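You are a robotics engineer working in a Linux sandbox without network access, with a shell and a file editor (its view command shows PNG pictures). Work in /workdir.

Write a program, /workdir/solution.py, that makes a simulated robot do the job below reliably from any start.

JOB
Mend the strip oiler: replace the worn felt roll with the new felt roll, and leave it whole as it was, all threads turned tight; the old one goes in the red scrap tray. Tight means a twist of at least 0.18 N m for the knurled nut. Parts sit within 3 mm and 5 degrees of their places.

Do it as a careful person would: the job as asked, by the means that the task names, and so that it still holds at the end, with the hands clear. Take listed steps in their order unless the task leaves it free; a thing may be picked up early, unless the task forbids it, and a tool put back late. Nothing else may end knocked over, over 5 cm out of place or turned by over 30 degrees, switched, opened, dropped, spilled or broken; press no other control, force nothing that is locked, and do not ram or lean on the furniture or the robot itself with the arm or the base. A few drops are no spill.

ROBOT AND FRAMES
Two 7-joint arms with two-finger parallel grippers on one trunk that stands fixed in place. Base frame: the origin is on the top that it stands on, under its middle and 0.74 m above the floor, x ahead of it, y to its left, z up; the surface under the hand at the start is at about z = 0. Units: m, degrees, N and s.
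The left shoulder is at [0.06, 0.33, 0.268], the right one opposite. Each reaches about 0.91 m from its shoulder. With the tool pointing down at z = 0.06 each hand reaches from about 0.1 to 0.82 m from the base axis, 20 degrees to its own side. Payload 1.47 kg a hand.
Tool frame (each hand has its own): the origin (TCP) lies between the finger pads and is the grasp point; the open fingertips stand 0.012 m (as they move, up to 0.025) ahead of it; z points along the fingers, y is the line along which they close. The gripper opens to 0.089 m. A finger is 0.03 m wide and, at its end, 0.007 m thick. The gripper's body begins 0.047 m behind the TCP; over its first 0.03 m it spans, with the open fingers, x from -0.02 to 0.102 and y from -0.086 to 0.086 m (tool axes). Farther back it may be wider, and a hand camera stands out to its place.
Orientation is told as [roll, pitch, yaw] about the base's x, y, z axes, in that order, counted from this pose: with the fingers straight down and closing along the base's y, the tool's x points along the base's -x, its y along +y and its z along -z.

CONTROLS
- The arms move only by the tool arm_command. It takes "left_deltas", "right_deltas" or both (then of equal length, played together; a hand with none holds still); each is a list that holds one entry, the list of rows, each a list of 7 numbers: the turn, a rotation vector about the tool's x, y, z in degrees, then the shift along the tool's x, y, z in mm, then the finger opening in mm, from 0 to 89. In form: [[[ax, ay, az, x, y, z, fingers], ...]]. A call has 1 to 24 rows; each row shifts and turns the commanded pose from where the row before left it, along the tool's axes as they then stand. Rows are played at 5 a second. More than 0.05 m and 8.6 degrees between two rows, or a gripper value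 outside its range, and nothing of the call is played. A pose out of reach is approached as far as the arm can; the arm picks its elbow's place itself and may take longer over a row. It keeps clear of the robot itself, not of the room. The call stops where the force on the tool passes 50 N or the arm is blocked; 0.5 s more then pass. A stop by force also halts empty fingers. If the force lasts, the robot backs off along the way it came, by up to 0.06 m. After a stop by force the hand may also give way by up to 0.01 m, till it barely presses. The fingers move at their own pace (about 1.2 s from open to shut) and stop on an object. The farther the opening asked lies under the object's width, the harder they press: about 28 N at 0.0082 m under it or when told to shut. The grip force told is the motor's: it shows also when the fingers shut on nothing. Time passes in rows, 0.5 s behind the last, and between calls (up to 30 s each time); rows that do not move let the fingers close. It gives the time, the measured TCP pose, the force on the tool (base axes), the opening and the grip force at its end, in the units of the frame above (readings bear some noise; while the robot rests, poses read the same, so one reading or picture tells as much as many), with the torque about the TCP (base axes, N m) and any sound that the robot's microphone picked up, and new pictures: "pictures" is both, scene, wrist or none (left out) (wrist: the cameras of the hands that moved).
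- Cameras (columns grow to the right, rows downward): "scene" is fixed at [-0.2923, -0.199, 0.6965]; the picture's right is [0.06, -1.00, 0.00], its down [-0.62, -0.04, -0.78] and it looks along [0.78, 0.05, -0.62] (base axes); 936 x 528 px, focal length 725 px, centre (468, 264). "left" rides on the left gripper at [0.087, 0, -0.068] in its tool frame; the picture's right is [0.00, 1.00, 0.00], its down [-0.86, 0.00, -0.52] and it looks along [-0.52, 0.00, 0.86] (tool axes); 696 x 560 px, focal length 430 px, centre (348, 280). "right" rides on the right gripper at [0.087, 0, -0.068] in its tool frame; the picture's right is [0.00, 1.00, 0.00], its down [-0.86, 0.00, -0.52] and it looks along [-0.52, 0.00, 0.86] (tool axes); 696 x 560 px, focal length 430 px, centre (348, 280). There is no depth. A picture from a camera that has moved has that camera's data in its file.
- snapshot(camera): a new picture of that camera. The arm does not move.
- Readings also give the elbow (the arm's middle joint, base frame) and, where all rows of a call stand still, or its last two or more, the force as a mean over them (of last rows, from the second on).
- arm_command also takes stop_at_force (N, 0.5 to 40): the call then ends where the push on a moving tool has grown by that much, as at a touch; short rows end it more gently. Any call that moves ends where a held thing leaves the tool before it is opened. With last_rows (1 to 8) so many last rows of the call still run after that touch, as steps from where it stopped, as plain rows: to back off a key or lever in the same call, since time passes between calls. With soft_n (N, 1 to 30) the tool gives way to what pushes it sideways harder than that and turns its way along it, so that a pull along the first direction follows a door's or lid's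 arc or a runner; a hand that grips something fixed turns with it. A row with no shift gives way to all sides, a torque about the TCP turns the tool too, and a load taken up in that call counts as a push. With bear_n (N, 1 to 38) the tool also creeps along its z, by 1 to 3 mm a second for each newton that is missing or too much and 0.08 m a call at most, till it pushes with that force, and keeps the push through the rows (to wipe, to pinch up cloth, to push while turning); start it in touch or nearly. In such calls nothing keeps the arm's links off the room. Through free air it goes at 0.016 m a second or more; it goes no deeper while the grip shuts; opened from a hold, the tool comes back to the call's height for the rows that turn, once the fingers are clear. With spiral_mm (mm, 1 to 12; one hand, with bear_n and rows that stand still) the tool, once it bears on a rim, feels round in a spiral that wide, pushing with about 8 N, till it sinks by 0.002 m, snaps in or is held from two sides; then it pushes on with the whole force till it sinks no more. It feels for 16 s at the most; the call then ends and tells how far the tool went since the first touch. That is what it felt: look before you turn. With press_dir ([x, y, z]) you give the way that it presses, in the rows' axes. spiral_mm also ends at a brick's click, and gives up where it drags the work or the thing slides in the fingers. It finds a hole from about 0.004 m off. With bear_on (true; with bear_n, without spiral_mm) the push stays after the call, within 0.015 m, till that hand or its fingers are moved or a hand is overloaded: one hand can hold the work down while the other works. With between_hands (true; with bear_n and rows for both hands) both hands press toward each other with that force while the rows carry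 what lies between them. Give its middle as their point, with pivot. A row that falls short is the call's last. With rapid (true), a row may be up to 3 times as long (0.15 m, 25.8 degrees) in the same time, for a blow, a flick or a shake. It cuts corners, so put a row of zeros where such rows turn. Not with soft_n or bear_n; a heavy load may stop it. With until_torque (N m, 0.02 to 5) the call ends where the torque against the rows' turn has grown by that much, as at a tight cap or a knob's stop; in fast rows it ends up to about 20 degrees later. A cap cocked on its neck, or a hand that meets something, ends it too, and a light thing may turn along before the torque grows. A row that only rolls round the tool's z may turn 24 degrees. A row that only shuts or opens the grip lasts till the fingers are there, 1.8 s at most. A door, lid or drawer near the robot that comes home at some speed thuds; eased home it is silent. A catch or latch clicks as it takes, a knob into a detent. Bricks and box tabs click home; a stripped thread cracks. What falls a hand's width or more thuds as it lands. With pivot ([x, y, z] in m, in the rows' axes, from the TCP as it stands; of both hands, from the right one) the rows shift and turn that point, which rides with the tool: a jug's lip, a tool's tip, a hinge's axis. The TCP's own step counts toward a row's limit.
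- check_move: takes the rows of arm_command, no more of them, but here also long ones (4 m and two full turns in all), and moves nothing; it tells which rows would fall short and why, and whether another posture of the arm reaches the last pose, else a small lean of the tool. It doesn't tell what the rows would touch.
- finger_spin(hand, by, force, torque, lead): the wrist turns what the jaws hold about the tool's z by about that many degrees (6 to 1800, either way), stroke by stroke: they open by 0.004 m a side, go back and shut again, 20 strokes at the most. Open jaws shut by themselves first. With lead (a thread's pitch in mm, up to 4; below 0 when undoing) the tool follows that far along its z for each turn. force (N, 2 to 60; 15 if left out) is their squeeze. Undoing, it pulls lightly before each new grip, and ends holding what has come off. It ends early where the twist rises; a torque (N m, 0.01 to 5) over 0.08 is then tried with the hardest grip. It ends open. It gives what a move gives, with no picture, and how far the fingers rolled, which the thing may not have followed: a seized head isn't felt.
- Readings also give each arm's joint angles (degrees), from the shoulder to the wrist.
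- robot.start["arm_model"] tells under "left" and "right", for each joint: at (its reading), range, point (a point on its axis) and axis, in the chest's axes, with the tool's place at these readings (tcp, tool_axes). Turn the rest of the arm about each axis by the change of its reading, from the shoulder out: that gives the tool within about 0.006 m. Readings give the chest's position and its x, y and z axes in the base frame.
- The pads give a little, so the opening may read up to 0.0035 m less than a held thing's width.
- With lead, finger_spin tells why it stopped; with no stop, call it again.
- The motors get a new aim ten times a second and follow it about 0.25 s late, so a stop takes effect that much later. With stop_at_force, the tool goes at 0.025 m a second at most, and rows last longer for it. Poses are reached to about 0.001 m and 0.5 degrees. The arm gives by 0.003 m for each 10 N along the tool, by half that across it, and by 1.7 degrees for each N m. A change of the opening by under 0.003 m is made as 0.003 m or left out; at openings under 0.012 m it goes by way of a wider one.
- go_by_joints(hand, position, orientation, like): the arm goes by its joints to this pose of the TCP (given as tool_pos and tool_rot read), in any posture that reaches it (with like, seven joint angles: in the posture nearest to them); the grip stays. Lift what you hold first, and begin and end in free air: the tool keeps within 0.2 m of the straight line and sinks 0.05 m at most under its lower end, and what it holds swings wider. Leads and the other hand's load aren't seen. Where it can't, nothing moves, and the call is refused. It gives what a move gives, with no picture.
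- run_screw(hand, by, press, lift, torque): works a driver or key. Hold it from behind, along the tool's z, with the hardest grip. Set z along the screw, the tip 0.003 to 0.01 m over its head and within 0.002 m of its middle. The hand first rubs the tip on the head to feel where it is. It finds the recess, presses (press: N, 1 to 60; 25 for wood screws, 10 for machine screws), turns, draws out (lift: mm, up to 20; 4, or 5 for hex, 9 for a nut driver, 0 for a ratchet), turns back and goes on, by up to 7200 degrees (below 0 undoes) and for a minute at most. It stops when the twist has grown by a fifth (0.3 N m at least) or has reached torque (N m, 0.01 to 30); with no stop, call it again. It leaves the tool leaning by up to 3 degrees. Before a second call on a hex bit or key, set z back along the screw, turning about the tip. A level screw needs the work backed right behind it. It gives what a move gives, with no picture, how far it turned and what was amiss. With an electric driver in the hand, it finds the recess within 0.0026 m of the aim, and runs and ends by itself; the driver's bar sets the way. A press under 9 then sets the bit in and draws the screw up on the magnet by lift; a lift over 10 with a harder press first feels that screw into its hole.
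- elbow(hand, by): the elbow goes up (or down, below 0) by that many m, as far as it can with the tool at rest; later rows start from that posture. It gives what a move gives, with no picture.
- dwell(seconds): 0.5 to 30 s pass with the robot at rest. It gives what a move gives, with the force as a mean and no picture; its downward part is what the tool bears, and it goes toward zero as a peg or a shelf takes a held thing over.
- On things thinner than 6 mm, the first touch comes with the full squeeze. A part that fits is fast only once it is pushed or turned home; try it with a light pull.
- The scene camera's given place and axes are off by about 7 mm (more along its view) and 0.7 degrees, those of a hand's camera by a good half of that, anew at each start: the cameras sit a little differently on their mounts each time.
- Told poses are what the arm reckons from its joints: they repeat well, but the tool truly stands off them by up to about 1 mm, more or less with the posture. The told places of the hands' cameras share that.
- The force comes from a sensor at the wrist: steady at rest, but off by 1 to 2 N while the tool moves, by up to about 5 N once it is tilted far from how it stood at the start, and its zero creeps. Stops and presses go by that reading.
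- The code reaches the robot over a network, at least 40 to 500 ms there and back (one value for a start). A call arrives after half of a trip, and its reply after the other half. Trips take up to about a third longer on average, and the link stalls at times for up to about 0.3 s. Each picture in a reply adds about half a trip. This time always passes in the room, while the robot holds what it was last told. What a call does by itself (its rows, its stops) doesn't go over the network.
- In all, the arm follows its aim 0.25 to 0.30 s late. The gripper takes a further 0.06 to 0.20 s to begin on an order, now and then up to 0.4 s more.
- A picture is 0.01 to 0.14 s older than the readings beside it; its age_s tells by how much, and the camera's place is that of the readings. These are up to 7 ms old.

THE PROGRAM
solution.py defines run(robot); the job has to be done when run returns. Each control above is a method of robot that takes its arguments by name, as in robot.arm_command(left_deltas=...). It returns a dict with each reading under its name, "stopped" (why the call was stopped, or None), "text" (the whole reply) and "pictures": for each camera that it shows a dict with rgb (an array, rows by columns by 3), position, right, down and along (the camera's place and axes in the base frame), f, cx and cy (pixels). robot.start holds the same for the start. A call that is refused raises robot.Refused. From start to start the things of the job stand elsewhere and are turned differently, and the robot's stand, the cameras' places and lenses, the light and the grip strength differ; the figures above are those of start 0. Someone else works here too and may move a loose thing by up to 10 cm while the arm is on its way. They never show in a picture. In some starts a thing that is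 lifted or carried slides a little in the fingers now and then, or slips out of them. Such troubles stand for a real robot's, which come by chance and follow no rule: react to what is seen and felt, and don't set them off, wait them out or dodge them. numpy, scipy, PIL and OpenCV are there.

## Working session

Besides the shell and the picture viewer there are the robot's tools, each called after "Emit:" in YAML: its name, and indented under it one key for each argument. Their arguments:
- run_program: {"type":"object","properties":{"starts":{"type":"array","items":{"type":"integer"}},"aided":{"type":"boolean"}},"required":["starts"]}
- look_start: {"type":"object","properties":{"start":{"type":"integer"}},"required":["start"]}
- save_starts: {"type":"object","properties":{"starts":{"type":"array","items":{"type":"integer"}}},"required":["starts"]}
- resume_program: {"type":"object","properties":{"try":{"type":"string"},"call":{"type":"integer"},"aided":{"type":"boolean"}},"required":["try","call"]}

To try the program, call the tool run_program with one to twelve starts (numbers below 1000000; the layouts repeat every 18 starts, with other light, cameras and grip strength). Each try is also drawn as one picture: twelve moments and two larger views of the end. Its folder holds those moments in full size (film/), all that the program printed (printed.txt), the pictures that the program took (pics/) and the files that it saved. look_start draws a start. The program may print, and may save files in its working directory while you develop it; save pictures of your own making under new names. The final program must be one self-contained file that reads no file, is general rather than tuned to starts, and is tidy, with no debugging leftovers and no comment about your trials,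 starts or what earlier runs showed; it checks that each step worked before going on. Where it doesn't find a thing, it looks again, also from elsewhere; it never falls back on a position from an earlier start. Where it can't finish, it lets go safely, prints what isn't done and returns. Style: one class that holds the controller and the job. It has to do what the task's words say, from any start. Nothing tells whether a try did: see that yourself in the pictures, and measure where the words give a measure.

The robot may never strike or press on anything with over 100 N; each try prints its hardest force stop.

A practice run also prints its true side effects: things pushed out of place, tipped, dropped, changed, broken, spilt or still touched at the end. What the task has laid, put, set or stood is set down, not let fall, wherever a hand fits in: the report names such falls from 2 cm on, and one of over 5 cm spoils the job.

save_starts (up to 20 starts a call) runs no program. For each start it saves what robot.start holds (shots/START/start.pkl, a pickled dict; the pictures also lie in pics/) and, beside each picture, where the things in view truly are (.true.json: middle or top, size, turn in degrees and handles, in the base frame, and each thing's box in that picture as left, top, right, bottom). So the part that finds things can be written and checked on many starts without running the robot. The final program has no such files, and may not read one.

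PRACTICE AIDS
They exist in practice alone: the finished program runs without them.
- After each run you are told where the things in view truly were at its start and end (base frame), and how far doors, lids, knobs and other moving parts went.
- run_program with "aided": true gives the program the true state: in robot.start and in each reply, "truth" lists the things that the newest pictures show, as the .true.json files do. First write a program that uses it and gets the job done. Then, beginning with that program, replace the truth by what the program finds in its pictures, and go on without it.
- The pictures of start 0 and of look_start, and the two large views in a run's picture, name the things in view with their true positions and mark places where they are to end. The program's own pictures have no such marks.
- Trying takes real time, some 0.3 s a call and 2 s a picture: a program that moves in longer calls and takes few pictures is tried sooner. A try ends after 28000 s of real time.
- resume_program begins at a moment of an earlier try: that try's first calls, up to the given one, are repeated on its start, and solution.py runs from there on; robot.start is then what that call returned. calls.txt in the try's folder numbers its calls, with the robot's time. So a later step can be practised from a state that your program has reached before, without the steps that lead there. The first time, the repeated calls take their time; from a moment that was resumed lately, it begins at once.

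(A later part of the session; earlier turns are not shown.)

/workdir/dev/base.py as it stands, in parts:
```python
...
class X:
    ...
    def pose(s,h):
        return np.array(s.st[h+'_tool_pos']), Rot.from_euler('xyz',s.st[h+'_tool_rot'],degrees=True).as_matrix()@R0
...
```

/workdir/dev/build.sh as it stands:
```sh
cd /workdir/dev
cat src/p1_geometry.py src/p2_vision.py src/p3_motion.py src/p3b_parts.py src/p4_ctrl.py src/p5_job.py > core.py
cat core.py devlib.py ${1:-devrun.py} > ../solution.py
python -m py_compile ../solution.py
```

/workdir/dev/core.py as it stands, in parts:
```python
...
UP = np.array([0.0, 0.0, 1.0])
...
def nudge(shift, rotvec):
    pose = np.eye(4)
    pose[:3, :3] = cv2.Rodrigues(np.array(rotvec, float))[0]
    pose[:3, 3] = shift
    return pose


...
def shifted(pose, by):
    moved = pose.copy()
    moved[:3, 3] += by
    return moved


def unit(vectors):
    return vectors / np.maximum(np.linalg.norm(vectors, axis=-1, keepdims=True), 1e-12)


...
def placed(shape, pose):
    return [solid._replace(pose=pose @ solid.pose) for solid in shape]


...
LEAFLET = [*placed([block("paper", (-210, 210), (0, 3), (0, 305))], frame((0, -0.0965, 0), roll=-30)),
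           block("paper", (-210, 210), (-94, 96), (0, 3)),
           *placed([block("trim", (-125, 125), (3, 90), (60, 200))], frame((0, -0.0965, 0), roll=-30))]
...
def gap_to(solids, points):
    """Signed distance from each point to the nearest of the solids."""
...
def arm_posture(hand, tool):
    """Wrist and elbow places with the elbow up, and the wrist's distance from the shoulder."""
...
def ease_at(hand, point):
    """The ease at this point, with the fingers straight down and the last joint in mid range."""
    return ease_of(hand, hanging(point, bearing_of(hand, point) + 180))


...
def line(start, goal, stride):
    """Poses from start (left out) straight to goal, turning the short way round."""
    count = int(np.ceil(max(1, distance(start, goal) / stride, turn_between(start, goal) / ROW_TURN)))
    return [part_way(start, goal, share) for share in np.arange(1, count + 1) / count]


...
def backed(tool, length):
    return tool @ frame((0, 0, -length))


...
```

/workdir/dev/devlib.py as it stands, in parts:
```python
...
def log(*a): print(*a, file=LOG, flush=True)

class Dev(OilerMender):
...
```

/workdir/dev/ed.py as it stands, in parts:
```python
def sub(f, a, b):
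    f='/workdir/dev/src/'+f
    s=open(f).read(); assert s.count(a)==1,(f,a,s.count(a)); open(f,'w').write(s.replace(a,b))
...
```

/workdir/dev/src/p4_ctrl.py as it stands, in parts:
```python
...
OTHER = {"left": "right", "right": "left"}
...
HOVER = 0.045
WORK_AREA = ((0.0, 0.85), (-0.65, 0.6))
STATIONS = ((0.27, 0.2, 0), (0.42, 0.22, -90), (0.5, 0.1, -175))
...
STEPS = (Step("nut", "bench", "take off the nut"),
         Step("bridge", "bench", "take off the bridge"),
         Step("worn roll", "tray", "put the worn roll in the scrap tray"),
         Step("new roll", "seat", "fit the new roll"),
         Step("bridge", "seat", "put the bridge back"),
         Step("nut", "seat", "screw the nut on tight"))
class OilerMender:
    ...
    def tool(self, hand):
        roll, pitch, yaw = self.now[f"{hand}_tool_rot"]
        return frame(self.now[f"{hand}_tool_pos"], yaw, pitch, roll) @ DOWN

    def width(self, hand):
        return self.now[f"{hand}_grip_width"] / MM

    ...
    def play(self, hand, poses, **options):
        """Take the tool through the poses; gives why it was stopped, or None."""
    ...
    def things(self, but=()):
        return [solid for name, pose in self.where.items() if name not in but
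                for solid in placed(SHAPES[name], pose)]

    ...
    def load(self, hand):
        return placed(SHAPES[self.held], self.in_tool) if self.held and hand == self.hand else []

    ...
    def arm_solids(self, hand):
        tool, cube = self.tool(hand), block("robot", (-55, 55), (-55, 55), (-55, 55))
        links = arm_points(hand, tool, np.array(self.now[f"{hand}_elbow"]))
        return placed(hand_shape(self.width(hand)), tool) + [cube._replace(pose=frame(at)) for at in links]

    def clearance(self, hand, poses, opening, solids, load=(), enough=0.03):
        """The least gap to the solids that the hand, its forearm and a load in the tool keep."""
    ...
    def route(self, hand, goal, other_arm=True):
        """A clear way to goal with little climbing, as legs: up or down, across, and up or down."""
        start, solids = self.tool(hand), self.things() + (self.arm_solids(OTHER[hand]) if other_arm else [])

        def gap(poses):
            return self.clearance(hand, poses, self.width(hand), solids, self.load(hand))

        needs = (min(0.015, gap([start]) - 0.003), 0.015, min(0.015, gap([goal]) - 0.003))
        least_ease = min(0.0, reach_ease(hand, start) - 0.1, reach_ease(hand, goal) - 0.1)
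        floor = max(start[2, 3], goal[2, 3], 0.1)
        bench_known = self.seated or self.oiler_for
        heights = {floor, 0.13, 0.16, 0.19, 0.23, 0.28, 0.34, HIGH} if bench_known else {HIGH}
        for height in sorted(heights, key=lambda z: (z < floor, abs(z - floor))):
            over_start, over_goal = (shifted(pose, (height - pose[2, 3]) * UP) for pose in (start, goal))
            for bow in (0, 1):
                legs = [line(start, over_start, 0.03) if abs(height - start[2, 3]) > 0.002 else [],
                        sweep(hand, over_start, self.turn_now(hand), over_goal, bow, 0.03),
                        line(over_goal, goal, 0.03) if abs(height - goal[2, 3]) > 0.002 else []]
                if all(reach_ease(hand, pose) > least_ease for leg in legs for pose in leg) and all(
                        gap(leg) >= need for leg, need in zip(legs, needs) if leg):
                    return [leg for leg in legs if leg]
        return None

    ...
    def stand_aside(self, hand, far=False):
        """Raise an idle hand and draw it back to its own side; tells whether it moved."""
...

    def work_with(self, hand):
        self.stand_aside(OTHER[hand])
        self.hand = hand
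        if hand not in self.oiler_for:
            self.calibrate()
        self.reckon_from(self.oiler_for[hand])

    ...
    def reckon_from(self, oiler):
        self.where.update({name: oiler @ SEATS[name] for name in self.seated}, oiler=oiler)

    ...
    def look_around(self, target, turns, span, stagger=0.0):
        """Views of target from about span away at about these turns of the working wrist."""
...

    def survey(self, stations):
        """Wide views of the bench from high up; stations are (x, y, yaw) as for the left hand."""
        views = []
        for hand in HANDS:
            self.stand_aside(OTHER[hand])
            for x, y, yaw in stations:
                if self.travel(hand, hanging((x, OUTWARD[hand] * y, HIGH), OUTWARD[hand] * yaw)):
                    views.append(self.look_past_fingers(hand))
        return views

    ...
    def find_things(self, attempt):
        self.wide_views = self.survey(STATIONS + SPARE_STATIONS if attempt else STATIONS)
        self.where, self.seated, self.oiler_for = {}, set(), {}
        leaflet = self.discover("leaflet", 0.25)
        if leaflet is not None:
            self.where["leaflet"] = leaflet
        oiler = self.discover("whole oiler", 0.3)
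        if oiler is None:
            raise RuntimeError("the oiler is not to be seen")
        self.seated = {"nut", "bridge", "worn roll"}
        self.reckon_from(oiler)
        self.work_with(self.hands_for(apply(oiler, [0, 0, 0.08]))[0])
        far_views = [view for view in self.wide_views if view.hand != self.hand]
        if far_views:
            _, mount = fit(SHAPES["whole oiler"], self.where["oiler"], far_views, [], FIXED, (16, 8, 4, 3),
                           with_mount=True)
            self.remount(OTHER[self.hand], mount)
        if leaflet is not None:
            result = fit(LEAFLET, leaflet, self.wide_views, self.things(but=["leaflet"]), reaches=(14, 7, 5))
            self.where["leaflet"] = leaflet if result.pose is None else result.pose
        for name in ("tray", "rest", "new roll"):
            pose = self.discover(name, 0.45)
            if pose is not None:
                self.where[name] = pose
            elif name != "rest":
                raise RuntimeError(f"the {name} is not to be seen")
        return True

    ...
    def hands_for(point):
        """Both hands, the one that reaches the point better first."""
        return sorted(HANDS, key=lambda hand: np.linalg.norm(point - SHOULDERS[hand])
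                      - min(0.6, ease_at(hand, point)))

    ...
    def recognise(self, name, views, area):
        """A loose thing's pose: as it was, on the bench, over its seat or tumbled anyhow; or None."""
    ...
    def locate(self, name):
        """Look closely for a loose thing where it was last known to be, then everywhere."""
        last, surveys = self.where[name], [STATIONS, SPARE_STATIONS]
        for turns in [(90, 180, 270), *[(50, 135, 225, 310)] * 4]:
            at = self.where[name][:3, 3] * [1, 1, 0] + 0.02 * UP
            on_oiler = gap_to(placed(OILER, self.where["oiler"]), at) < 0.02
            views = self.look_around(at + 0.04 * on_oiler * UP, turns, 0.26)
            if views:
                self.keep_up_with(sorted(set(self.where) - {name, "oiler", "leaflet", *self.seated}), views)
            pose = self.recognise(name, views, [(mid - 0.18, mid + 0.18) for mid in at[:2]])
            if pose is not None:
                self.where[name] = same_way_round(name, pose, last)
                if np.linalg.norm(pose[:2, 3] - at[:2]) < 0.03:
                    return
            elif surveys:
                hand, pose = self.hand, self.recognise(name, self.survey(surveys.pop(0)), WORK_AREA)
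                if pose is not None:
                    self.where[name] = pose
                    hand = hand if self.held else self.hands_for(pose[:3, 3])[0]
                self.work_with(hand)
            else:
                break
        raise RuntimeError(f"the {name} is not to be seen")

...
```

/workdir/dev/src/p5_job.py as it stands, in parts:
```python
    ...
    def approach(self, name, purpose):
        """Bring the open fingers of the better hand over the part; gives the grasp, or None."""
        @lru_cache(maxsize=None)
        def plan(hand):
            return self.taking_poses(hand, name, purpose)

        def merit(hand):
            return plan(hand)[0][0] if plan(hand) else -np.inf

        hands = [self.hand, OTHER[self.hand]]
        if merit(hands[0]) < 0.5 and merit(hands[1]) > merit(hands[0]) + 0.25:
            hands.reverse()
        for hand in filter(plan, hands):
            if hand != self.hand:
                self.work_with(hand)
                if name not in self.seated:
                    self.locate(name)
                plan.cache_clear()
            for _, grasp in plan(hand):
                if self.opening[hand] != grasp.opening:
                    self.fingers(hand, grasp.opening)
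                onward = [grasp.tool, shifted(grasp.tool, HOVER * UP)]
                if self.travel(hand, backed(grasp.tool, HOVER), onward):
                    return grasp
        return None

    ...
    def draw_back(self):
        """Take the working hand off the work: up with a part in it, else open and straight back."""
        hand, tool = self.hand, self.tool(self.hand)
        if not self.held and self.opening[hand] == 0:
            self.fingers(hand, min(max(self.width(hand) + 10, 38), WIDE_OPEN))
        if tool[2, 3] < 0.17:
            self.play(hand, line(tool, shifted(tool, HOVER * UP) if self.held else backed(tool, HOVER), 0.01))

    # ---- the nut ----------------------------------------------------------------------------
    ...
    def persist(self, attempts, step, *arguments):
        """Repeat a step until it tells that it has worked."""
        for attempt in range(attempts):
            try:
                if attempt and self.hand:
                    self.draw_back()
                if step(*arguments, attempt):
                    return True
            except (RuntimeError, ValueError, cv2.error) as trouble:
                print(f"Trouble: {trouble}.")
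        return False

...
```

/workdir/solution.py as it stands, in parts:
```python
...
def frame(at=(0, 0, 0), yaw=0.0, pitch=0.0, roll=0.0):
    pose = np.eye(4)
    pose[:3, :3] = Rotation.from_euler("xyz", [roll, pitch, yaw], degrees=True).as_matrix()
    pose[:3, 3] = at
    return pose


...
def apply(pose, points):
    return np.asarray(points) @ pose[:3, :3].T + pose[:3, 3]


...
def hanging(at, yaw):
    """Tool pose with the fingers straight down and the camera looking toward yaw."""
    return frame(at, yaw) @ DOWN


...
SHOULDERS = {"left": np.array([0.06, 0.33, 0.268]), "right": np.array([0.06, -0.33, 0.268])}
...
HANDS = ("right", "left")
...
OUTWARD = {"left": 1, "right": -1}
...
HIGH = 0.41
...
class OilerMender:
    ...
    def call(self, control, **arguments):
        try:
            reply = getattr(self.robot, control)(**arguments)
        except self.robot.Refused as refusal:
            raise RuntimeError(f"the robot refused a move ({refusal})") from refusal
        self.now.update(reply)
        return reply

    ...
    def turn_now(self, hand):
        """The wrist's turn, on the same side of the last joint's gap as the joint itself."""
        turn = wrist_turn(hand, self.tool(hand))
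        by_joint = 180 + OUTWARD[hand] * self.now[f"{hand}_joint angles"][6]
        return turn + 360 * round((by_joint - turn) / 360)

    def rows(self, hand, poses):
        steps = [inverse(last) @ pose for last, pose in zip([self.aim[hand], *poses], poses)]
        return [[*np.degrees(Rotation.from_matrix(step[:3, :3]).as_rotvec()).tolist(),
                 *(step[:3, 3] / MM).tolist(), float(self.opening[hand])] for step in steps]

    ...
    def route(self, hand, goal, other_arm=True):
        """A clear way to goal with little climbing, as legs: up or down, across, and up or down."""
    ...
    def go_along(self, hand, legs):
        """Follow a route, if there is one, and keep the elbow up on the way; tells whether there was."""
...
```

```bash
cd /workdir/runs/029_start113; wc calls.txt; sed -n '150,215p' calls.txt | cut -c1-260; ls pics | tail -4
```

```text
 290 1160 6575 calls.txt
150 404.7 s check_move
151 405.9 s arm_command
152 409.0 s arm_command
153 412.0 s arm_command
154 413.9 s arm_command
155 415.6 s arm_command
156 416.9 s elbow
157 417.0 s snapshot
158 417.2 s check_move
159 420.3 s arm_command
160 421.1 s arm_command
161 421.2 s snapshot
162 421.5 s check_move
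163 424.5 s arm_command
164 425.8 s elbow
165 426.6 s arm_command
166 426.8 s snapshot
167 427.0 s check_move
168 430.0 s arm_command
169 430.9 s arm_command
170 431.0 s snapshot
171 433.2 s arm_command
172 436.2 s arm_command
173 439.3 s arm_command
174 441.5 s arm_command
175 442.8 s arm_command
176 442.9 s check_move
177 446.0 s arm_command
178 446.8 s arm_command
179 446.9 s snapshot
180 447.2 s check_move
181 450.2 s arm_command
182 453.3 s arm_command
183 454.9 s elbow
184 457.9 s arm_command
185 459.2 s arm_command
186 459.3 s snapshot
187 459.5 s check_move
188 462.5 s arm_command
189 463.4 s arm_command
190 463.5 s snapshot
191 466.6 s arm_command
192 468.1 s arm_command
193 468.2 s check_move
194 471.2 s arm_command
195 472.1 s arm_command
196 472.2 s snapshot
197 472.4 s check_move
198 475.5 s arm_command
199 478.5 s arm_command
200 480.3 s elbow
201 483.3 s arm_command
202 484.5 s arm_command
203 484.6 s snapshot
204 484.9 s check_move
205 487.9 s arm_command
206 488.8 s arm_command
207 488.9 s snapshot
208 493.8 s arm_command
209 495.2 s arm_command
210 495.4 s check_move
211 498.3 s arm_command
212 500.5 s arm_command
213 500.6 s snapshot
214 500.8 s check_move
215 503.9 s arm_command
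253_right.json
253_right.png
276_right.json
276_right.png
```

View /workdir/runs/029_start113/film.png

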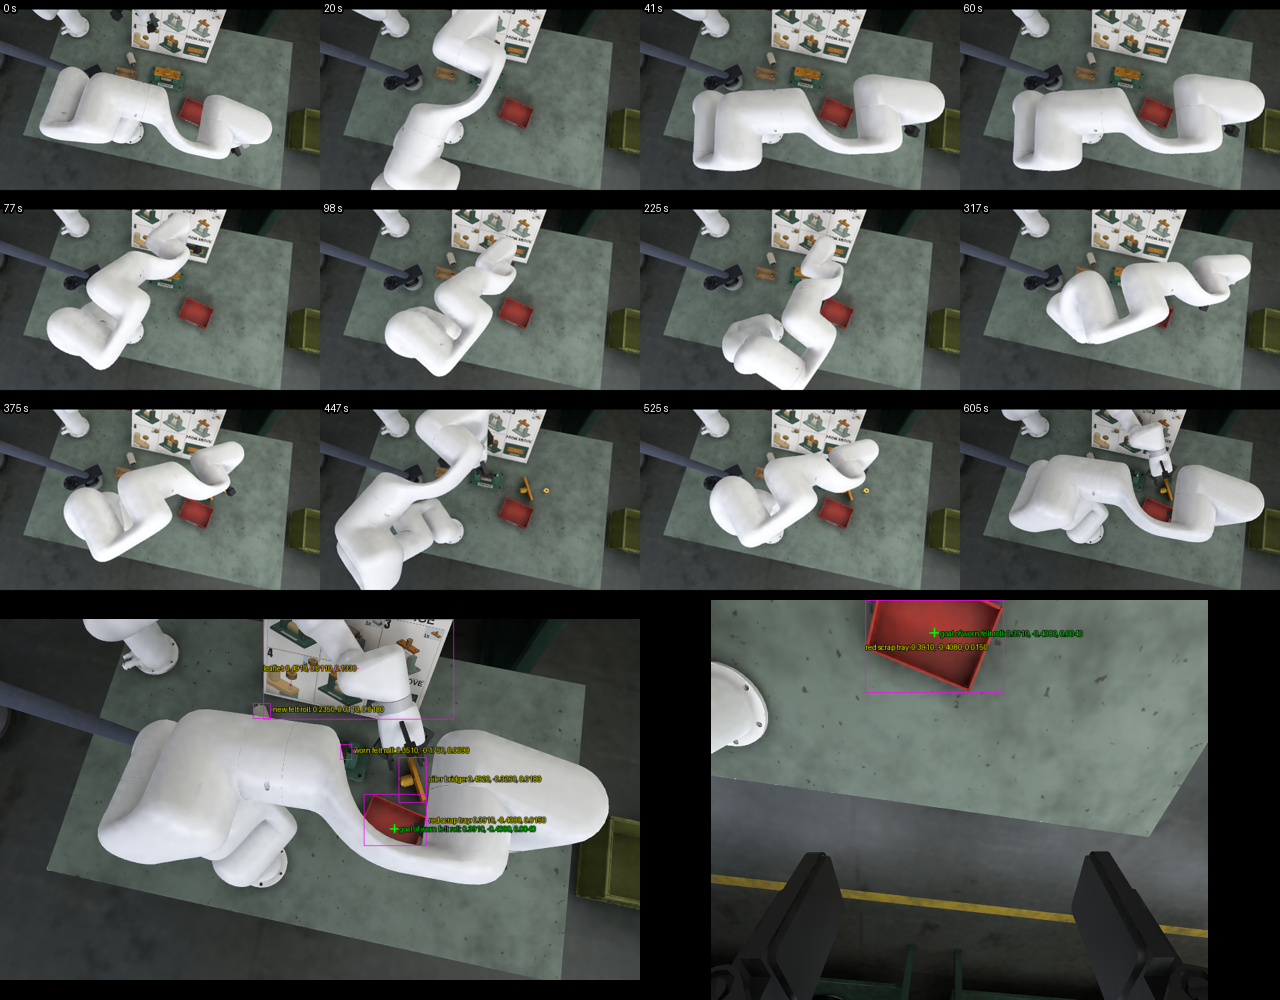

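```bash
cd /workdir; sed -n '215,290p' runs/029_start113/calls.txt | awk '{printf "%s:%s:%s ", $1,$2,substr($4,1,5)}'; cp solution.py dev/final_029.py; rm -rf dev/src_029; cp -r dev/src dev/src_029
cat > dev/e7.py <<'E'

def run(robot):
    m = Dev(robot)
    for h in HANDS: print(h, m.now[h+'_tool_pos'], m.now[h+'_tool_rot'], m.now[h+'_joint angles'], m.now[h+'_elbow'])
    m.hand='left'; m.oiler_for={'left':1}
    hand='right'
    bearing = OUTWARD[hand] * 75
    at = SHOULDERS[hand] * [1, 1, 0] + apply(frame(yaw=bearing), [0.4, 0, HIGH])
    turn = float(np.clip(m.turn_now(hand), 60, 300)); print('turn', m.turn_now(hand))
    legs=m.route(hand, hanging(at, bearing + turn))
    poses=sum(legs,[]); some = poses[::-max(1, int(np.ceil(len(poses) / 24)))][::-1]
    print(len(poses), m.call("check_move", right_deltas=[m.rows(hand, some)])['text'][:500])
    try: m.go_along(hand, legs)
    except RuntimeError as e: print(e, m.now['text'][:900])
E
sh dev/build.sh e7.py
```

```text
215:503.9:arm_c 216:504.7:arm_c 217:504.8:snaps 218:505.0:check 219:508.1:arm_c 220:508.9:arm_c 221:509.0:snaps 222:509.3:check 223:512.3:arm_c 224:513.1:arm_c 225:513.2:snaps 226:518.0:arm_c 227:521.5:arm_c 228:525.1:arm_c 229:528.2:arm_c 230:531.5:arm_c 231:538.2:arm_c 232:541.2:arm_c 233:543.5:arm_c 234:543.7:check 235:544.9:arm_c 236:546.6:arm_c 237:548.2:arm_c 238:550.0:arm_c 239:551.6:arm_c 240:553.2:arm_c 241:554.9:arm_c 242:556.7:arm_c 243:557.9:arm_c 244:559.5:arm_c 245:561.3:arm_c 246:561.4:snaps 247:561.7:check 248:564.7:arm_c 249:567.4:arm_c 250:569.6:arm_c 251:569.8:check 252:570.9:arm_c 253:571.1:check 254:572.4:arm_c 255:573.2:arm_c 256:574.8:arm_c 257:575.0:check 258:576.0:arm_c 259:576.2:check 260:577.5:arm_c 261:578.3:arm_c 262:579.7:arm_c 263:579.9:check 264:580.9:arm_c 265:581.1:check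 266:582.3:arm_c 267:583.2:arm_c 268:584.6:arm_c 269:584.8:check 270:585.8:arm_c 271:586.0:check 272:587.2:arm_c 273:588.0:arm_c 274:589.5:arm_c 275:589.6:check 276:590.7:arm_c 277:590.8:check 278:592.1:arm_c 279:592.9:arm_c 280:594.4:arm_c 281:594.5:check 282:595.5:arm_c 283:595.7:check 284:597.0:arm_c 285:597.8:arm_c 286:599.4:arm_c 287:599.5:check 288:600.5:arm_c 289:602.6:arm_c 290:605.1:arm_c 
```

Emit:
resume_program:
  try: "029_start113"
  call: 276
  aided: true

```text
start 113: the program ran to its end; ended at 599 s after 4 calls; force stops 0; side effects: none; picture: runs/030_start113/film.png
truly, at the start (base frame, m): new felt roll middle [0.235, 0.011, 0.018], turned -98.0 degrees; oiler bridge middle [0.351, -0.175, 0.114], turned -41.0 degrees; knurled nut middle [0.389, -0.208, 0.108], turned -41.0 degrees; worn felt roll middle [0.351, -0.175, 0.069], turned -41.0 degrees; scrap top [0.391, -0.408, 0.004], turned -53.0 degrees; red scrap tray middle [0.391, -0.408, 0.015], turned -53.0 degrees; leaflet middle [0.491, 0.011, 0.133], turned -42.0 degrees; roll rest middle [0.171, -0.047, 0.017], turned -41.0 degrees
truly, at the end (base frame, m): new felt roll middle [0.235, 0.011, 0.018], turned -98.0 degrees; oiler bridge middle [0.492, -0.326, 0.018], turned -104.0 degrees; knurled nut middle [0.593, -0.383, 0.008], turned -6.0 degrees; worn felt roll middle [0.351, -0.175, 0.069], turned -41.0 degrees; scrap top [0.391, -0.408, 0.004], turned -53.0 degrees; red scrap tray middle [0.391, -0.408, 0.015], turned -53.0 degrees; leaflet middle [0.491, 0.011, 0.133], turned -42.0 degrees; roll rest middle [0.171, -0.047, 0.017], turned -41.0 degrees
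right [0.5103, -0.2835, 0.2189] [0.0, -0.1, -90.2] [-56.1, -5.4, 60.6, 121.4, 5.2, 61.3, -88.0] [0.0969, -0.3029, 0.5619]
left [0.4948, -0.2851, 0.0682] [-12.3, 44.3, 66.9] [22.3, 60.0, 39.2, 81.4, 14.6, 19.3, -84.4] [0.3009, 0.1951, 0.3789]
turn 263.9042777213218
29 every row is in reach
```

```bash
cd /workdir; sh dev/build.sh; python3 - <<'E'
import json,glob
for f in sorted(glob.glob('/workdir/runs/029_start113/pics/*.json'))[-26:]:
    d=json.load(open(f)); print(f.split('/')[-1], [round(x,3) for x in d['position']], [round(x,2) for x in d['along']])
E
```

```text
115_right.json [0.679, -0.489, 0.243] [-0.33, 0.4, -0.86]
119_right.json [0.699, -0.3, 0.242] [-0.4, -0.32, -0.86]
123_right.json [0.518, -0.273, 0.243] [0.29, -0.43, -0.86]
134_right.json [0.286, -0.12, 0.243] [0.39, -0.34, -0.85]
145_right.json [0.425, -0.1, 0.277] [0.1, -0.51, -0.86]
149_right.json [0.607, -0.222, 0.277] [-0.51, -0.1, -0.86]
153_right.json [0.485, -0.405, 0.278] [-0.1, 0.51, -0.86]
158_right.json [0.424, -0.435, 0.242] [0.33, 0.4, -0.85]
162_right.json [0.606, -0.427, 0.243] [-0.36, 0.36, -0.86]
166_right.json [0.606, -0.236, 0.242] [-0.36, -0.37, -0.86]
170_right.json [0.425, -0.228, 0.243] [0.33, -0.4, -0.85]
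181_left.json [0.423, -0.081, 0.267] [-0.17, -0.49, -0.86]
185_left.json [0.469, -0.171, 0.267] [-0.5, 0.13, -0.86]
191_left.json [0.288, -0.275, 0.266] [0.13, 0.5, -0.86]
195_left.json [0.234, -0.189, 0.268] [0.51, -0.1, -0.85]
204_right.json [0.183, -0.2, 0.479] [0.52, -0.0, -0.86]
212_right.json [0.42, -0.307, 0.478] [0.0, 0.52, -0.86]
216_right.json [0.587, -0.107, 0.479] [-0.51, 0.04, -0.86]
223_left.json [0.185, 0.2, 0.478] [0.52, 0.0, -0.86]
230_left.json [0.421, 0.305, 0.478] [-0.0, -0.52, -0.85]
234_left.json [0.585, 0.107, 0.478] [-0.51, -0.05, -0.86]
241_right.json [0.424, -0.433, 0.243] [0.34, 0.39, -0.86]
245_right.json [0.605, -0.428, 0.243] [-0.36, 0.37, -0.86]
249_right.json [0.606, -0.237, 0.243] [-0.37, -0.36, -0.86]
253_right.json [0.425, -0.229, 0.243] [0.33, -0.4, -0.86]
276_right.json [0.225, -0.655, 0.478] [-0.36, -0.37, -0.86]
```

Emit:
run_program:
  starts: [113]
  aided: true

```text
start 113: the program ran to its end; ended at 934 s after 377 calls; force stops 0; side effects: none; picture: runs/031_start113/film.png
truly, at the start (base frame, m): new felt roll middle [0.235, 0.011, 0.018], turned -98.0 degrees; oiler bridge middle [0.351, -0.175, 0.114], turned -41.0 degrees; knurled nut middle [0.389, -0.208, 0.108], turned -41.0 degrees; worn felt roll middle [0.351, -0.175, 0.069], turned -41.0 degrees; scrap top [0.391, -0.408, 0.004], turned -53.0 degrees; red scrap tray middle [0.391, -0.408, 0.015], turned -53.0 degrees; leaflet middle [0.491, 0.011, 0.133], turned -42.0 degrees; roll rest middle [0.171, -0.047, 0.017], turned -41.0 degrees
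truly, at the end (base frame, m): new felt roll middle [0.351, -0.175, 0.069], turned -41.0 degrees; oiler bridge middle [0.351, -0.175, 0.114], turned -41.0 degrees; knurled nut middle [0.389, -0.208, 0.108], turned 70.0 degrees; worn felt roll middle [0.39, -0.409, 0.022], turned -53.0 degrees; scrap top [0.392, -0.408, 0.004], turned -53.0 degrees; red scrap tray middle [0.392, -0.408, 0.015], turned -53.0 degrees
Trouble: the nut slipped out of the fingers.
The oiler is mended; its nut bears 0.26 N m.
```

```bash
cd /workdir; f=runs/028_start14/log.txt; n=$(grep -n "nut is not to be seen" $f | cut -d: -f1); awk -v n=$n 'NR>n-700 && NR<n+260' $f | grep -E ">>|!!|LOCATED|TRUTH| view |PLAN" | cut -c1-110 | sed 's/^ *//' | paste -sd'|' | cut -c1-3000; echo; n=$(grep -n "neither hand" $f | cut -d: -f1); awk -v n=$n 'NR>n-200 && NR<n+100' $f | grep -E ">>|!!|LOCATED|TRUTH| view |PLAN" | cut -c1-110 | sed 's/^ *//' | paste -sd'|' | cut -c1-2500
```

```text
LOCATED nut err [3.6 2.4 0. ] tilt 0 180|>> is_done nut seat|>> taking_poses left nut seat|PLAN left [(np.float64(0.48), np.float64(0.67)), (np.float64(0.42), np.float64(0.79))] 3.9 s|>> taking_poses right nut seat|PLAN right [(np.float64(-0.49), np.float64(1.55)), (np.float64(-0.51), np.float64(1.62))] 3.2 s|>> locate nut|.563 view 80|.567 view 81|.571 view 82|LOCATED nut err [-0.1  0.3  0. ] tilt 180 180|>> taking_poses right nut seat|PLAN right [] 4.6 s|>> taking_poses right nut bench|PLAN right [(np.float64(-9.94), np.float64(1.67)), (np.float64(-9.98), np.float64(1.74))] 5.1 s|>> taking_poses left nut bench|PLAN left [(np.float64(-1.66), np.float64(0.93)), (np.float64(-1.69), np.float64(1.01))] 9.5 s|>> locate nut|.583 view 83|LOCATED nut err [3.2 0.3 0. ] tilt 0 180|>> taking_poses left nut bench|PLAN left [(np.float64(0.38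), np.float64(0.6)), (np.float64(0.33), np.float64(0.72))] 3.3 s|>> take nut|>> is_there nut 0.003|.589 view 84|>> see_in_hand|.595 view 85|>> put bench|>> see_in_hand|.602 view 86|>> lower bench|>> is_there nut 0.003|.609 view 87|>> locate nut|.614 view 88|.618 view 89|.624 view 90|LOCATED nut err [0.1 0.3 0. ] tilt 180 180|>> is_done nut seat|>> move nut seat 2|>> locate nut|.627 view 91|.634 view 92|.638 view 93|LOCATED nut err [0.1 0.3 0. ] tilt 180 180|>> is_done nut seat|>> taking_poses left nut bench|PLAN left [(np.float64(-1.36), np.float64(0.48)), (np.float64(-1.36), np.float64(0.48))] 19.1 s|>> taking_poses right nut bench|PLAN right [(np.float64(-1.61), np.float64(0.48)), (np.float64(-1.62), np.float64(0.93))] 19.3 s|>> take nut|>> is_there nut 0.003|.645 view 94|>> see_in_hand|.652 view 95|>> put bench|>> see_in_hand|.668 view 96|>> lower bench|TRUTH knurled nut [0.322, 0.195, 0.013] 121.0 90|TRUTH knurled nut [0.321, 0.198, 0.013] 116.0 90|>> is_there nut 0.003|.672 view 97|>> locate nut|.679 view 98|.684 view 99|.689 view 100|LOCATED nut err [ 0.4 -0.3 -0.3] tilt 90 90|>> is_done nut seat|>> move nut seat 3|>> locate nut|.692 view 101|.699 view 102|.703 view 103|LOCATED nut err [ 0.6 -0.4 -0.3] tilt 90 90|>> is_done nut seat|>> taking_poses left nut bench|PLAN left [(-0.38, 0.85), (-0.38, 0.85)] 15.5 s|>> taking_poses right nut bench|PLAN right [(-0.23, 0.85), (-0.34, 0.97)] 13.6 s|>> take nut|>> is_there nut 0.003|.709 view 104|>> see_in_hand|.717 view 105|>> put bench|>> see_in_hand|.724 view 106|>> lower bench|TRUTH knurled nut [0.307, 0.152, 0.008] 89.0 0|>> is_there nut 0.003|.728 view 107|>> locate nut|>> survey|.734 view 108|.741 view 109|.745 view 110|>> survey|.752 view 111|.758 view 112|.762 view 113|!! the nut is not to be seen|>> move nut seat 4|>>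 locate nut|.777 view 114|LOCATED nut err [-0.2  0.4 -0. ] tilt 0 0|>> is_done nut seat|>> taking_poses left nut seat|PLAN left [(np.float64(1.3), np.float64(0.0)), (np.float64(1.3), np.float64(0.0))] 0.1 s|>> take nut|>> is_there nut 0.003|.782 view 115|>> see_in_hand|.791 view 116|>> put seat|>> see_in_hand|.797 view 117|>> lower seat|>> screw_on|TRUT

>> calibrate|.43 view 7|.47 view 8|.51 view 9|.55 view 10|>> move nut bench 0|>> taking_poses right nut bench|PLAN right [(np.float64(1.15), np.float64(0.12)), (np.float64(1.15), np.float64(0.12))] 0.5 s|>> take nut|>> unscrew|TRUTH knurled nut [0.367, -0.134, 0.111] 13.0 0|TRUTH knurled nut [0.367, -0.134, 0.116] 12.0 0|TRUTH knurled nut [0.367, -0.134, 0.12] -170.0 0|>> see_in_hand|.73 view 11|>> put bench|>> see_in_hand|.77 view 12|>> lower bench|>> is_there nut 0.003|.81 view 13|>> is_done nut bench|>> move bridge bench 0|>> taking_poses right bridge bench|PLAN right [(np.float64(1.3), np.float64(0.0)), (np.float64(1.3), np.float64(0.0))] 0.3 s|>> take bridge|>> see_in_hand|.90 view 14|>> put bench|!! STAGED DROP bridge 7 30 [ 334. -189.  140.]|TRUTH new felt roll [0.191, -0.147, 0.018] 121.0 42|!! the bridge slipped out of the fingers|>> move bridge bench 1|>> locate bridge|.102 view 15|.106 view 16|.110 view 17|.115 view 18|.119 view 19|.123 view 20|.128 view 21|LOCATED bridge err [-0.8 -0.1 -0.4] tilt 99 98|>> is_done bridge bench|>> taking_poses right bridge bench|PLAN right [] 0.5 s|>> taking_poses left bridge bench|PLAN left [] 0.3 s|>> taking_poses right bridge bench|PLAN right [] 2.3 s|>> taking_poses left bridge bench|PLAN left [] 4.3 s|!! neither hand can get at the bridge|>> move bridge bench 2|>> locate bridge|.131 view 22|.135 view 23|.139 view 24|LOCATED bridge err [-0.6 -0.1 -0.4] tilt 99 98|>> is_done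 bridge bench|>> taking_poses right bridge bench|PLAN right [(-2.58, 0.41), (-2.62, 0.38)] 3.1 s|>> taking_poses left bridge bench|PLAN left [(-1.11, 0.61), (-1.29, 0.74)] 5.5 s|>> calibrate|.148 view 25|.152 view 26|.157 view 27|.161 view 28|>> locate bridge|.165 view 29
```

```bash
cd /workdir/dev; python3 - <<'E'
import glob,collections
C=collections.Counter()
for f in glob.glob('/workdir/runs/02[4-8]*/log.txt'):
    n=None
    for l in open(f):
        if l.startswith('>>') or 'LOCATED' in l:
            if n is not None: C[(f.split('/')[3][:3] in ('024','025'), n if n<3 else 3)]+=1
            n=0 if l.startswith('>> locate') else None
        elif ' view ' in l and n is not None: n+=1
print(sorted(C.items()))
E
python3 - <<'E'
from ed import *
sub('p5_job.py','''                if name not in self.seated:
                    self.locate(name)
                plan.cache_clear()''','''                if name not in self.seated:
                    self.locate(name)
                    self.work_with(hand)    # the looking may have passed to the other hand
                plan.cache_clear()''')
sub('p4_ctrl.py','''    def work_with(self, hand):
        self.stand_aside(OTHER[hand])
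        self.hand = hand''','''    def work_with(self, hand):
        """Make this the working hand, once the other one is out of its way."""
        self.stand_aside(OTHER[hand])
        if self.tool(OTHER[hand])[2, 3] < 0.25:
            raise RuntimeError(f"the {OTHER[hand]} hand finds no way to stand aside")
        self.hand = hand''')
sub('p4_ctrl.py','''            views = self.look_around(at + 0.04 * on_oiler * UP, turns, 0.26)
''','''            views = self.close_views(at + 0.04 * on_oiler * UP, turns)
''')
sub('p4_ctrl.py','''    def survey(self, stations):''','''    def close_views(self, target, turns):
        """Views of target from several sides; if the working hand gets too few, the other takes over."""
        views = self.look_around(target, turns, 0.26)
        if len(views) < 2 and not self.held and ease_at(OTHER[self.hand], target + 0.15 * UP) > 0.15:
            self.work_with(OTHER[self.hand])
            views += self.look_around(target, turns, 0.26)
        return views

    def survey(self, stations):''')
sub('p4_ctrl.py','''                if pose is not None:
                    self.where[name] = pose
                    hand = hand if self.held else self.hands_for(pose[:3, 3])[0]
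                self.work_with(hand)
''','''                if pose is not None:
                    self.where[name] = pose
                self.work_with(self.hand if self.held else self.hands_for(self.where[name][:3, 3])[0])
''')
sub('p4_ctrl.py','''                hand, pose = self.hand, self.recognise(name, self.survey(surveys.pop(0)), WORK_AREA)
''','''                pose = self.recognise(name, self.survey(surveys.pop(0)), WORK_AREA)
''')
sub('p4_ctrl.py','''        start, solids = self.tool(hand), self.things() + (self.arm_solids(OTHER[hand]) if other_arm else [])

        def gap(poses):
            return self.clearance(hand, poses, self.width(hand), solids, self.load(hand))

        needs = (min(0.015, gap([start]) - 0.003), 0.015, min(0.015, gap([goal]) - 0.003))
''','''        start, things = self.tool(hand), self.things()
        obstacles = things + (self.arm_solids(OTHER[hand]) if other_arm else [])

        def gap(poses, solids):
            return self.clearance(hand, poses, self.width(hand), solids, self.load(hand))

        needs = (min(0.015, gap([start], obstacles) - 0.003), 0.015, min(0.015, gap([goal], things) - 0.003))
''')
sub('p4_ctrl.py','''gap(leg) >= need for''','''gap(leg, obstacles) >= need for''')
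sub('p5_job.py','''            self.play(hand, line(tool, shifted(tool, HOVER * UP) if self.held else backed(tool, HOVER), 0.01))
''','''            goal = shifted(tool, HOVER * UP) if self.held else backed(tool, HOVER)
            self.play(hand, line(tool, goal, 0.005), stop_at_force=15)
''')
sub('p5_job.py','''                if attempt and self.hand:
                    self.draw_back()
''','''                if attempt and self.hand:
                    self.draw_back()
                    if attempt % 5 == 0 and not self.held:
                        self.stand_aside(self.hand)     # to come back in a fresh posture
''')
E
sh build.sh drops.py; awk 'length>110{print FILENAME": "FNR": "length}' core.py; grep -n "def stand_aside" -A14 core.py
```

```text
[((False, 0), 1), ((False, 1), 4), ((False, 2), 13), ((False, 3), 315), ((True, 1), 1), ((True, 2), 4), ((True, 3), 108)]
1031:    def stand_aside(self, hand, far=False):
1032-        """Raise an idle hand and draw it back to its own side; tells whether it moved."""
1033-        bearing = OUTWARD[hand] * (75 if far else 25)
1034-        at = SHOULDERS[hand] * [1, 1, 0] + apply(frame(yaw=bearing), [0.4 if far else 0.36, 0, HIGH])
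1035-        now = self.tool(hand)[:3, 3]
1036-        far_already = now[2] > HIGH - 0.02 and OUTWARD[hand] * bearing_of(hand, now) > 70
1037-        if far_already or np.linalg.norm(now - at) < 0.02:
1038-            return False
1039-        turn = float(np.clip(self.turn_now(hand), 60, 300))
1040-        return self.go_along(hand, self.route(hand, hanging(at, bearing + turn)))
1041-
1042-    def work_with(self, hand):
1043-        """Make this the working hand, once the other one is out of its way."""
1044-        self.stand_aside(OTHER[hand])
1045-        if self.tool(OTHER[hand])[2, 3] < 0.25:
```

```bash
cd /workdir; sed -n '112,150p' runs/029_start113/calls.txt | awk '{printf "%s:%s:%s ", $1,$2,substr($4,1,5)}'
cat > dev/e8.py <<'E'

def run(robot):
    m = Dev(robot)
    m.where = {'leaflet': frame((0.491, 0.011, 0), -42), 'tray': frame((0.391, -0.408, 0), -53), 'rest': frame((0.171, -0.047, 0), -41),
               'new roll': frame((0.235, 0.011, 0.018), -98), 'nut': frame((0.593, -0.383, 0.008)), 'bridge': frame((0.48, -0.31, 0.05), -80)}
    m.seated = {'worn roll'}; m.reckon_from(frame((0.351, -0.175, 0), -41))
    m.wide_views = m.survey(STATIONS)
    m.work_with('right')
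    for st in STEPS[1:]:
        print(st, m.persist(16, m.move, st.part, st.purpose))
    m.persist(4, m.clear_away)
E
sh dev/build.sh e8.py
```

```text
112:347.7:arm_c 113:347.8:snaps 114:351.5:check 115:354.6:arm_c 116:356.0:arm_c 117:357.7:arm_c 118:357.9:check 119:358.9:arm_c 120:362.0:arm_c 121:362.8:arm_c 122:364.5:arm_c 123:364.6:snaps 124:364.8:check 125:367.9:arm_c 126:368.8:arm_c 127:368.9:snaps 128:369.1:check 129:372.2:arm_c 130:373.0:arm_c 131:373.1:snaps 132:375.0:check 133:377.3:arm_c 134:378.3:arm_c 135:378.4:snaps 136:378.7:check 137:381.7:arm_c 138:382.6:arm_c 139:382.7:snaps 140:382.9:check 141:385.9:arm_c 142:386.8:arm_c 143:386.9:snaps 144:387.1:check 145:390.1:arm_c 146:391.0:arm_c 147:391.1:snaps 148:402.2:arm_c 149:404.5:arm_c 150:404.7:check 
```

Emit:
resume_program:
  try: "029_start113"
  call: 140
  aided: true

```text
start 113: the program ran to its end; ended at 1448 s after 523 calls; force stops 0; side effects: none; picture: runs/032_start113/film.png
truly, at the start (base frame, m): new felt roll middle [0.235, 0.011, 0.018], turned -98.0 degrees; oiler bridge middle [0.351, -0.175, 0.114], turned -41.0 degrees; knurled nut middle [0.389, -0.208, 0.108], turned -41.0 degrees; worn felt roll middle [0.351, -0.175, 0.069], turned -41.0 degrees; scrap top [0.391, -0.408, 0.004], turned -53.0 degrees; red scrap tray middle [0.391, -0.408, 0.015], turned -53.0 degrees; leaflet middle [0.491, 0.011, 0.133], turned -42.0 degrees; roll rest middle [0.171, -0.047, 0.017], turned -41.0 degrees
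truly, at the end (base frame, m): new felt roll middle [0.35, -0.175, 0.069], turned -41.0 degrees; oiler bridge middle [0.35, -0.175, 0.114], turned -41.0 degrees; knurled nut middle [0.389, -0.208, 0.108], turned 131.0 degrees; worn felt roll middle [0.392, -0.408, 0.022], turned -113.0 degrees; scrap top [0.392, -0.408, 0.004], turned -53.0 degrees; red scrap tray middle [0.392, -0.408, 0.015], turned -53.0 degrees
Trouble: the left hand fell short (stopped in row 1 (left hand): the arm was blocked (forearm on something outside); the commanded pose is now the measured one).
Trouble: the left hand fell short (stopped in row 1 (left hand): the arm was blocked (forearm on something outside); the commanded pose is now the measured one).
Trouble: the fingers met something on their way to the bridge.
Step(part='bridge', purpose='bench', words='take off the bridge') True
Step(part='worn roll', purpose='tray', words='put the worn roll in the scrap tray') True
Step(part='new roll', purpose='seat', words='fit the new roll') True
Step(part='bridge', purpose='seat', words='put the bridge back') True
Step(part='nut', purpose='seat', words='screw the nut on tight') True
```

```bash
cd /workdir; f=runs/032_start113/log.txt; grep -E ">>|!!|LOCATED|TRUTH|PLAN" $f | head -70 | cut -c1-100 | sed 's/^ *//; s/np.float64//g' | paste -sd'|' | cut -c1-2600; n=$(grep -n "forearm" $f | head -1 | cut -d: -f1); awk -v n=$n 'NR>n-9 && NR<n+8' $f | grep -v "fit " | cut -c1-290
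```

```text
>> survey|>> calibrate|>> move bridge bench 0|>> locate bridge|LOCATED bridge err [ 0.8 -0.3 -0.4] tilt 99 98|>> is_done bridge bench|>> taking_poses right bridge bench|PLAN right [(-1.0, 0.49), (-1.14, 0.62)] 6.0 s|>> taking_poses left bridge bench|PLAN left [(-0.63, 0.68), (-0.63, 0.68)] 1.8 s|>> calibrate|>> locate bridge|LOCATED bridge err [ 0.7 -0.  -0.4] tilt 99 98|>> taking_poses left bridge bench|PLAN left [(-0.64, 0.68), (-0.64, 0.68)] 1.8 s|>> take bridge|>> is_there bridge 0.003|TRUTH leaflet [0.492, 0.005, 0.133] -42.0 0|!! the left hand fell short (stopped in row 1 (left hand): the arm was blocked (forearm on something|>> move bridge bench 1|>> locate bridge|LOCATED bridge err [ 0.1 -0.3 -0.4] tilt 99 98|>> is_done bridge bench|>> taking_poses right bridge bench|PLAN right [(-1.0, 0.49), (-1.13, 0.62)] 6.1 s|>> taking_poses left bridge bench|PLAN left [(-0.63, 0.68), (-0.63, 0.68)] 1.7 s|>> locate bridge|LOCATED bridge err [-0.1 -0.3 -0.4] tilt 99 98|>> taking_poses left bridge bench|PLAN left [(-0.63, 0.68), (-0.63, 0.68)] 1.7 s|>> take bridge|>> is_there bridge 0.003|TRUTH leaflet [0.492, 0.0, 0.133] -42.0 0|!! the left hand fell short (stopped in row 1 (left hand): the arm was blocked (forearm on something|>> move bridge bench 2|>> locate bridge|LOCATED bridge err [ 0.5 -0.2 -0.4] tilt 99 98|>> is_done bridge bench|>> taking_poses right bridge bench|PLAN right [(-1.0, 0.49), (-1.13, 0.62)] 5.9 s|>> taking_poses left bridge bench|PLAN left [(-0.64, 0.68), (-0.68, 0.68)] 1.6 s|>> locate bridge|LOCATED bridge err [ 0.5 -0.  -0.4] tilt 99 98|>> taking_poses left bridge bench|PLAN left [(-0.64, 0.68), (-0.69, 0.68)] 1.6 s|>> take bridge|>> is_there bridge 0.003|TRUTH oiler bridge [0.499, -0.33, 0.018] -105.0 98|TRUTH leaflet [0.492, -0.007, 0.133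] -41.0 0|!! the fingers met something on their way to the bridge|>> move bridge bench 3|>> locate bridge|LOCATED bridge err [ 0.  -0.4 -0.4] tilt 99 98|>> is_done bridge bench|>> taking_poses right bridge bench|PLAN right [(-1.0, 0.49), (-1.14, 0.62)] 5.7 s|>> taking_poses left bridge bench|PLAN left [(-0.65, 0.68), (-1.07, 0.81)] 1.5 s|>> locate bridge|LOCATED bridge err [ 0.  -0.4 -0.4] tilt 99 98|>> taking_poses left bridge bench|PLAN left [(-0.65, 0.68), (-1.07, 0.81)] 1.5 s|>> taking_poses right bridge bench|PLAN right [(-1.0, 0.49), (-1.14, 0.62)] 5.7 s|>> locate bridge|LOCATED bridge err [-0.1 -0.5 -0.4] tilt 99 98|>> taking_poses right bridge bench|PLAN right [(-1.0, 0.49), (-1.14, 0.62)] 5.9 s
   .138 t605.7 arm_co l n5  [0.4946, -0.2861, 0.2051] [-12.6, 44.4, 66.8] F [-1.0, 0.3, 0.1] M [0.07, -0.14, 0.1] w 0.06 0.1 q [23, 46, 37, 80, 17, 31, -77]  
   .139 t607.4 arm_co l n5  [0.4944, -0.2869, 0.0683] [-12.6, 44.5, 66.7] F [-0.8, 0.3, 0.1] M [0.04, -0.12, 0.08] w 0.06 0.0 q [23, 60, 39, 81, 16, 19, -86]  
>> take bridge
>> is_there bridge 0.003
   .140 view 25
   .141 t608.4 arm_co l n1  [0.4947, -0.2857, 0.068] [-12.5, 44.4, 66.8] F [-1.0, 0.4, -0.2] M [0.02, -0.15, 0.1] w 0.06 0.0 q [23, 60, 39, 81, 16, 19, -86]  
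      TRUTH leaflet [0.492, 0.005, 0.133] -42.0 0
   .142 t612.3 arm_co l n16 {'stop_at_force': 4.0} [0.4974, -0.3169, 0.0451] [-13.6, 44.2, 66.0] F [-1.0, 0.6, -0.4] M [-0.02, -0.13, 0.12] w 0.06 0.0 q [29, 66, 36, 71, 14, 20, -84]  {'the left forearm leant on something, up to 39 N': '', 'hardest press of base, trunk or arm so far': '39 
   .143 t614.2 arm_co l n1  [0.502, -0.3155, 0.0612] [-14.6, 44.2, 65.5] F [-0.8, 0.7, -0.2] M [0.0, -0.11, 0.09] w 0.06 0.1 q [28, 65, 36, 72, 14, 20, -84] stopped in row 1 (left hand): the arm was blocked (forearm on something outside); the commanded pose is now the measured one {'the le
!! the left hand fell short (stopped in row 1 (left hand): the arm was blocked (forearm on something outside); the commanded pose is now the measured one)
   .144 t616.9 arm_co l n10 {'stop_at_force': 15} [0.5045, -0.2836, 0.0923] [-14.6, 44.2, 65.5] F [-0.9, 0.7, -0.3] M [-0.01, -0.14, 0.1] w 0.06 0.2 q [22, 58, 39, 82, 15, 20, -85]  {'hardest press of base, trunk or arm so far': '56 N', 'stops so far': 1}
>> move bridge bench 1
>> locate bridge
   .145 t618.8 arm_co l n5  [0.5048, -0.2837, 0.23] [-14.7, 44.2, 65.5] F [-1.0, 0.4, 0.3] M [0.07, -0.14, 0.1] w 0.06 0.0 q [22, 45, 38, 78, 15, 32, -75]  {'hardest press of base, trunk or arm so far': '56 N', 'stops so far': 1}
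   .146 t620.3 arm_co l n4  [0.5038, -0.284, 0.3391] [-14.6, 44.1, 65.5] F [-0.8, 0.9, -0.3] M [-0.03, -0.12, 0.1] w 0.06 0.0 q [24, 40, 37, 67, 12, 46, -67]  {'hardest press of base, trunk or arm so far': '56 N', 'stops so far': 1}
```

View /workdir/runs/029_start113/film/11_605s.png

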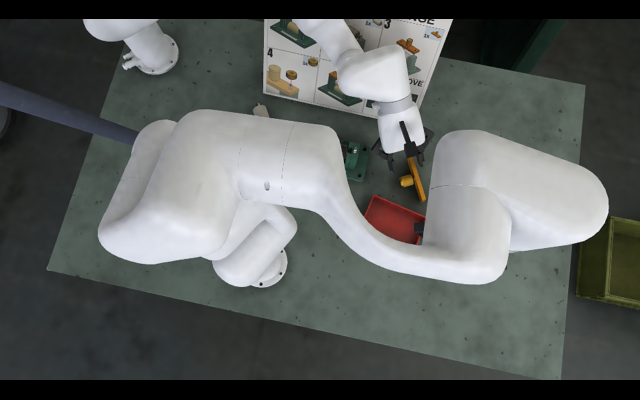

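```bash
cd /workdir/dev; cat > t30.py <<'E'
exec(open('core.py').read())
import pickle,glob,re,ast,sys
A=pickle.load(open('/workdir/shots/0/start.pkl','rb'))['arm_model']
def fk(h,q):
    m=A[h]; T=np.eye(4); P=[];X=[]
    for j in range(7):
        p=np.array(m['point'][j]); a=np.array(m['axis'][j])
        P.append(apply(T,p)+[0,0,.268]); X.append(T[:3,:3]@a)
        T=T@frame(p)@nudge((0,0,0),unit(a)*np.radians(q[j]-m['at'][j]))@frame(-p)
    tool=np.eye(4); tool[:3,:3]=np.array(m['tool_axes']).T; tool[:3,3]=m['tcp']
    return np.array(P),np.array(X),shifted(T@tool,[0,0,.268])
if __name__=='__main__':
  L=placed(LEAFLET,frame((0.491,0.011,0),-42))
  for q in ([23,60,39,81,16,19,-86],[29,66,36,71,14,20,-84]):
    P,X,tool=fk('left',q); w,e,s=arm_posture('left',tool)
    print(tool[:3,3].round(3),'true elbow',P[3].round(3),'wrist',P[4].round(3),'model',e.round(3),w.round(3),round(s,3))
    ax=X[4]; axis5=np.array([P[4]+ax*t for t in np.linspace(0,.3425,8)])
    print(' gap model',gap_to(L,np.linspace(w,e,8)).round(3)); print(' gap true line',gap_to(L,np.linspace(P[4],P[3],8)).round(3)); print(' gap axis5',gap_to(L,axis5).round(3), 'axis6',X[5].round(2))
    for sgn in (1,-1): print(' side',sgn,gap_to(L,axis5[:4]+sgn*.07*X[5]).round(3))
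E
python3 t30.py; python3 - <<'E'
import pickle,glob,numpy as np
for f in sorted(glob.glob('/workdir/runs/031*/state.pkl')):
    s=pickle.load(open(f,'rb')); p=s['where']['leaflet']; print(p[:3,3].round(3), np.degrees(np.arctan2(p[1,0],p[0,0])), s['raw']['leaflet'])
E
```

```text
[ 0.493 -0.29   0.07 ] true elbow [0.299 0.192 0.379] wrist [ 0.44  -0.09   0.225] model [0.243 0.136 0.401] [ 0.447 -0.08   0.214] 0.567
 gap model [0.108 0.118 0.128 0.139 0.149 0.159 0.173 0.196]
 gap true line [0.124 0.12  0.117 0.114 0.11  0.109 0.115 0.136]
 gap axis5 [0.124 0.12  0.117 0.113 0.113 0.122 0.139 0.163] axis6 [ 0.36  0.63 -0.69]
 side 1 [0.057 0.053 0.05  0.046]
 side -1 [0.191 0.187 0.184 0.181]
[ 0.499 -0.319  0.051] true elbow [0.294 0.165 0.348] wrist [ 0.443 -0.118  0.203] model [0.247 0.12  0.365] [ 0.45  -0.109  0.193] 0.592
 gap model [0.114 0.122 0.13  0.138 0.146 0.154 0.162 0.177]
 gap true line [0.129 0.126 0.122 0.119 0.116 0.112 0.109 0.118]
 gap axis5 [0.129 0.126 0.122 0.119 0.116 0.115 0.124 0.14 ] axis6 [ 0.4   0.62 -0.67]
 side 1 [0.061 0.058 0.054 0.051]
 side -1 [0.197 0.193 0.19  0.187]
[0.491 0.009 0.   ] -42.00406719093975 {'name': 'leaflet', 'centre': [0.491, 0.011, 0.133], 'size': [0.42, 0.193, 0.265], 'yaw': -42.0, 'tilt': 0, 'foot_top_z': [0.0, 0.265]}
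```

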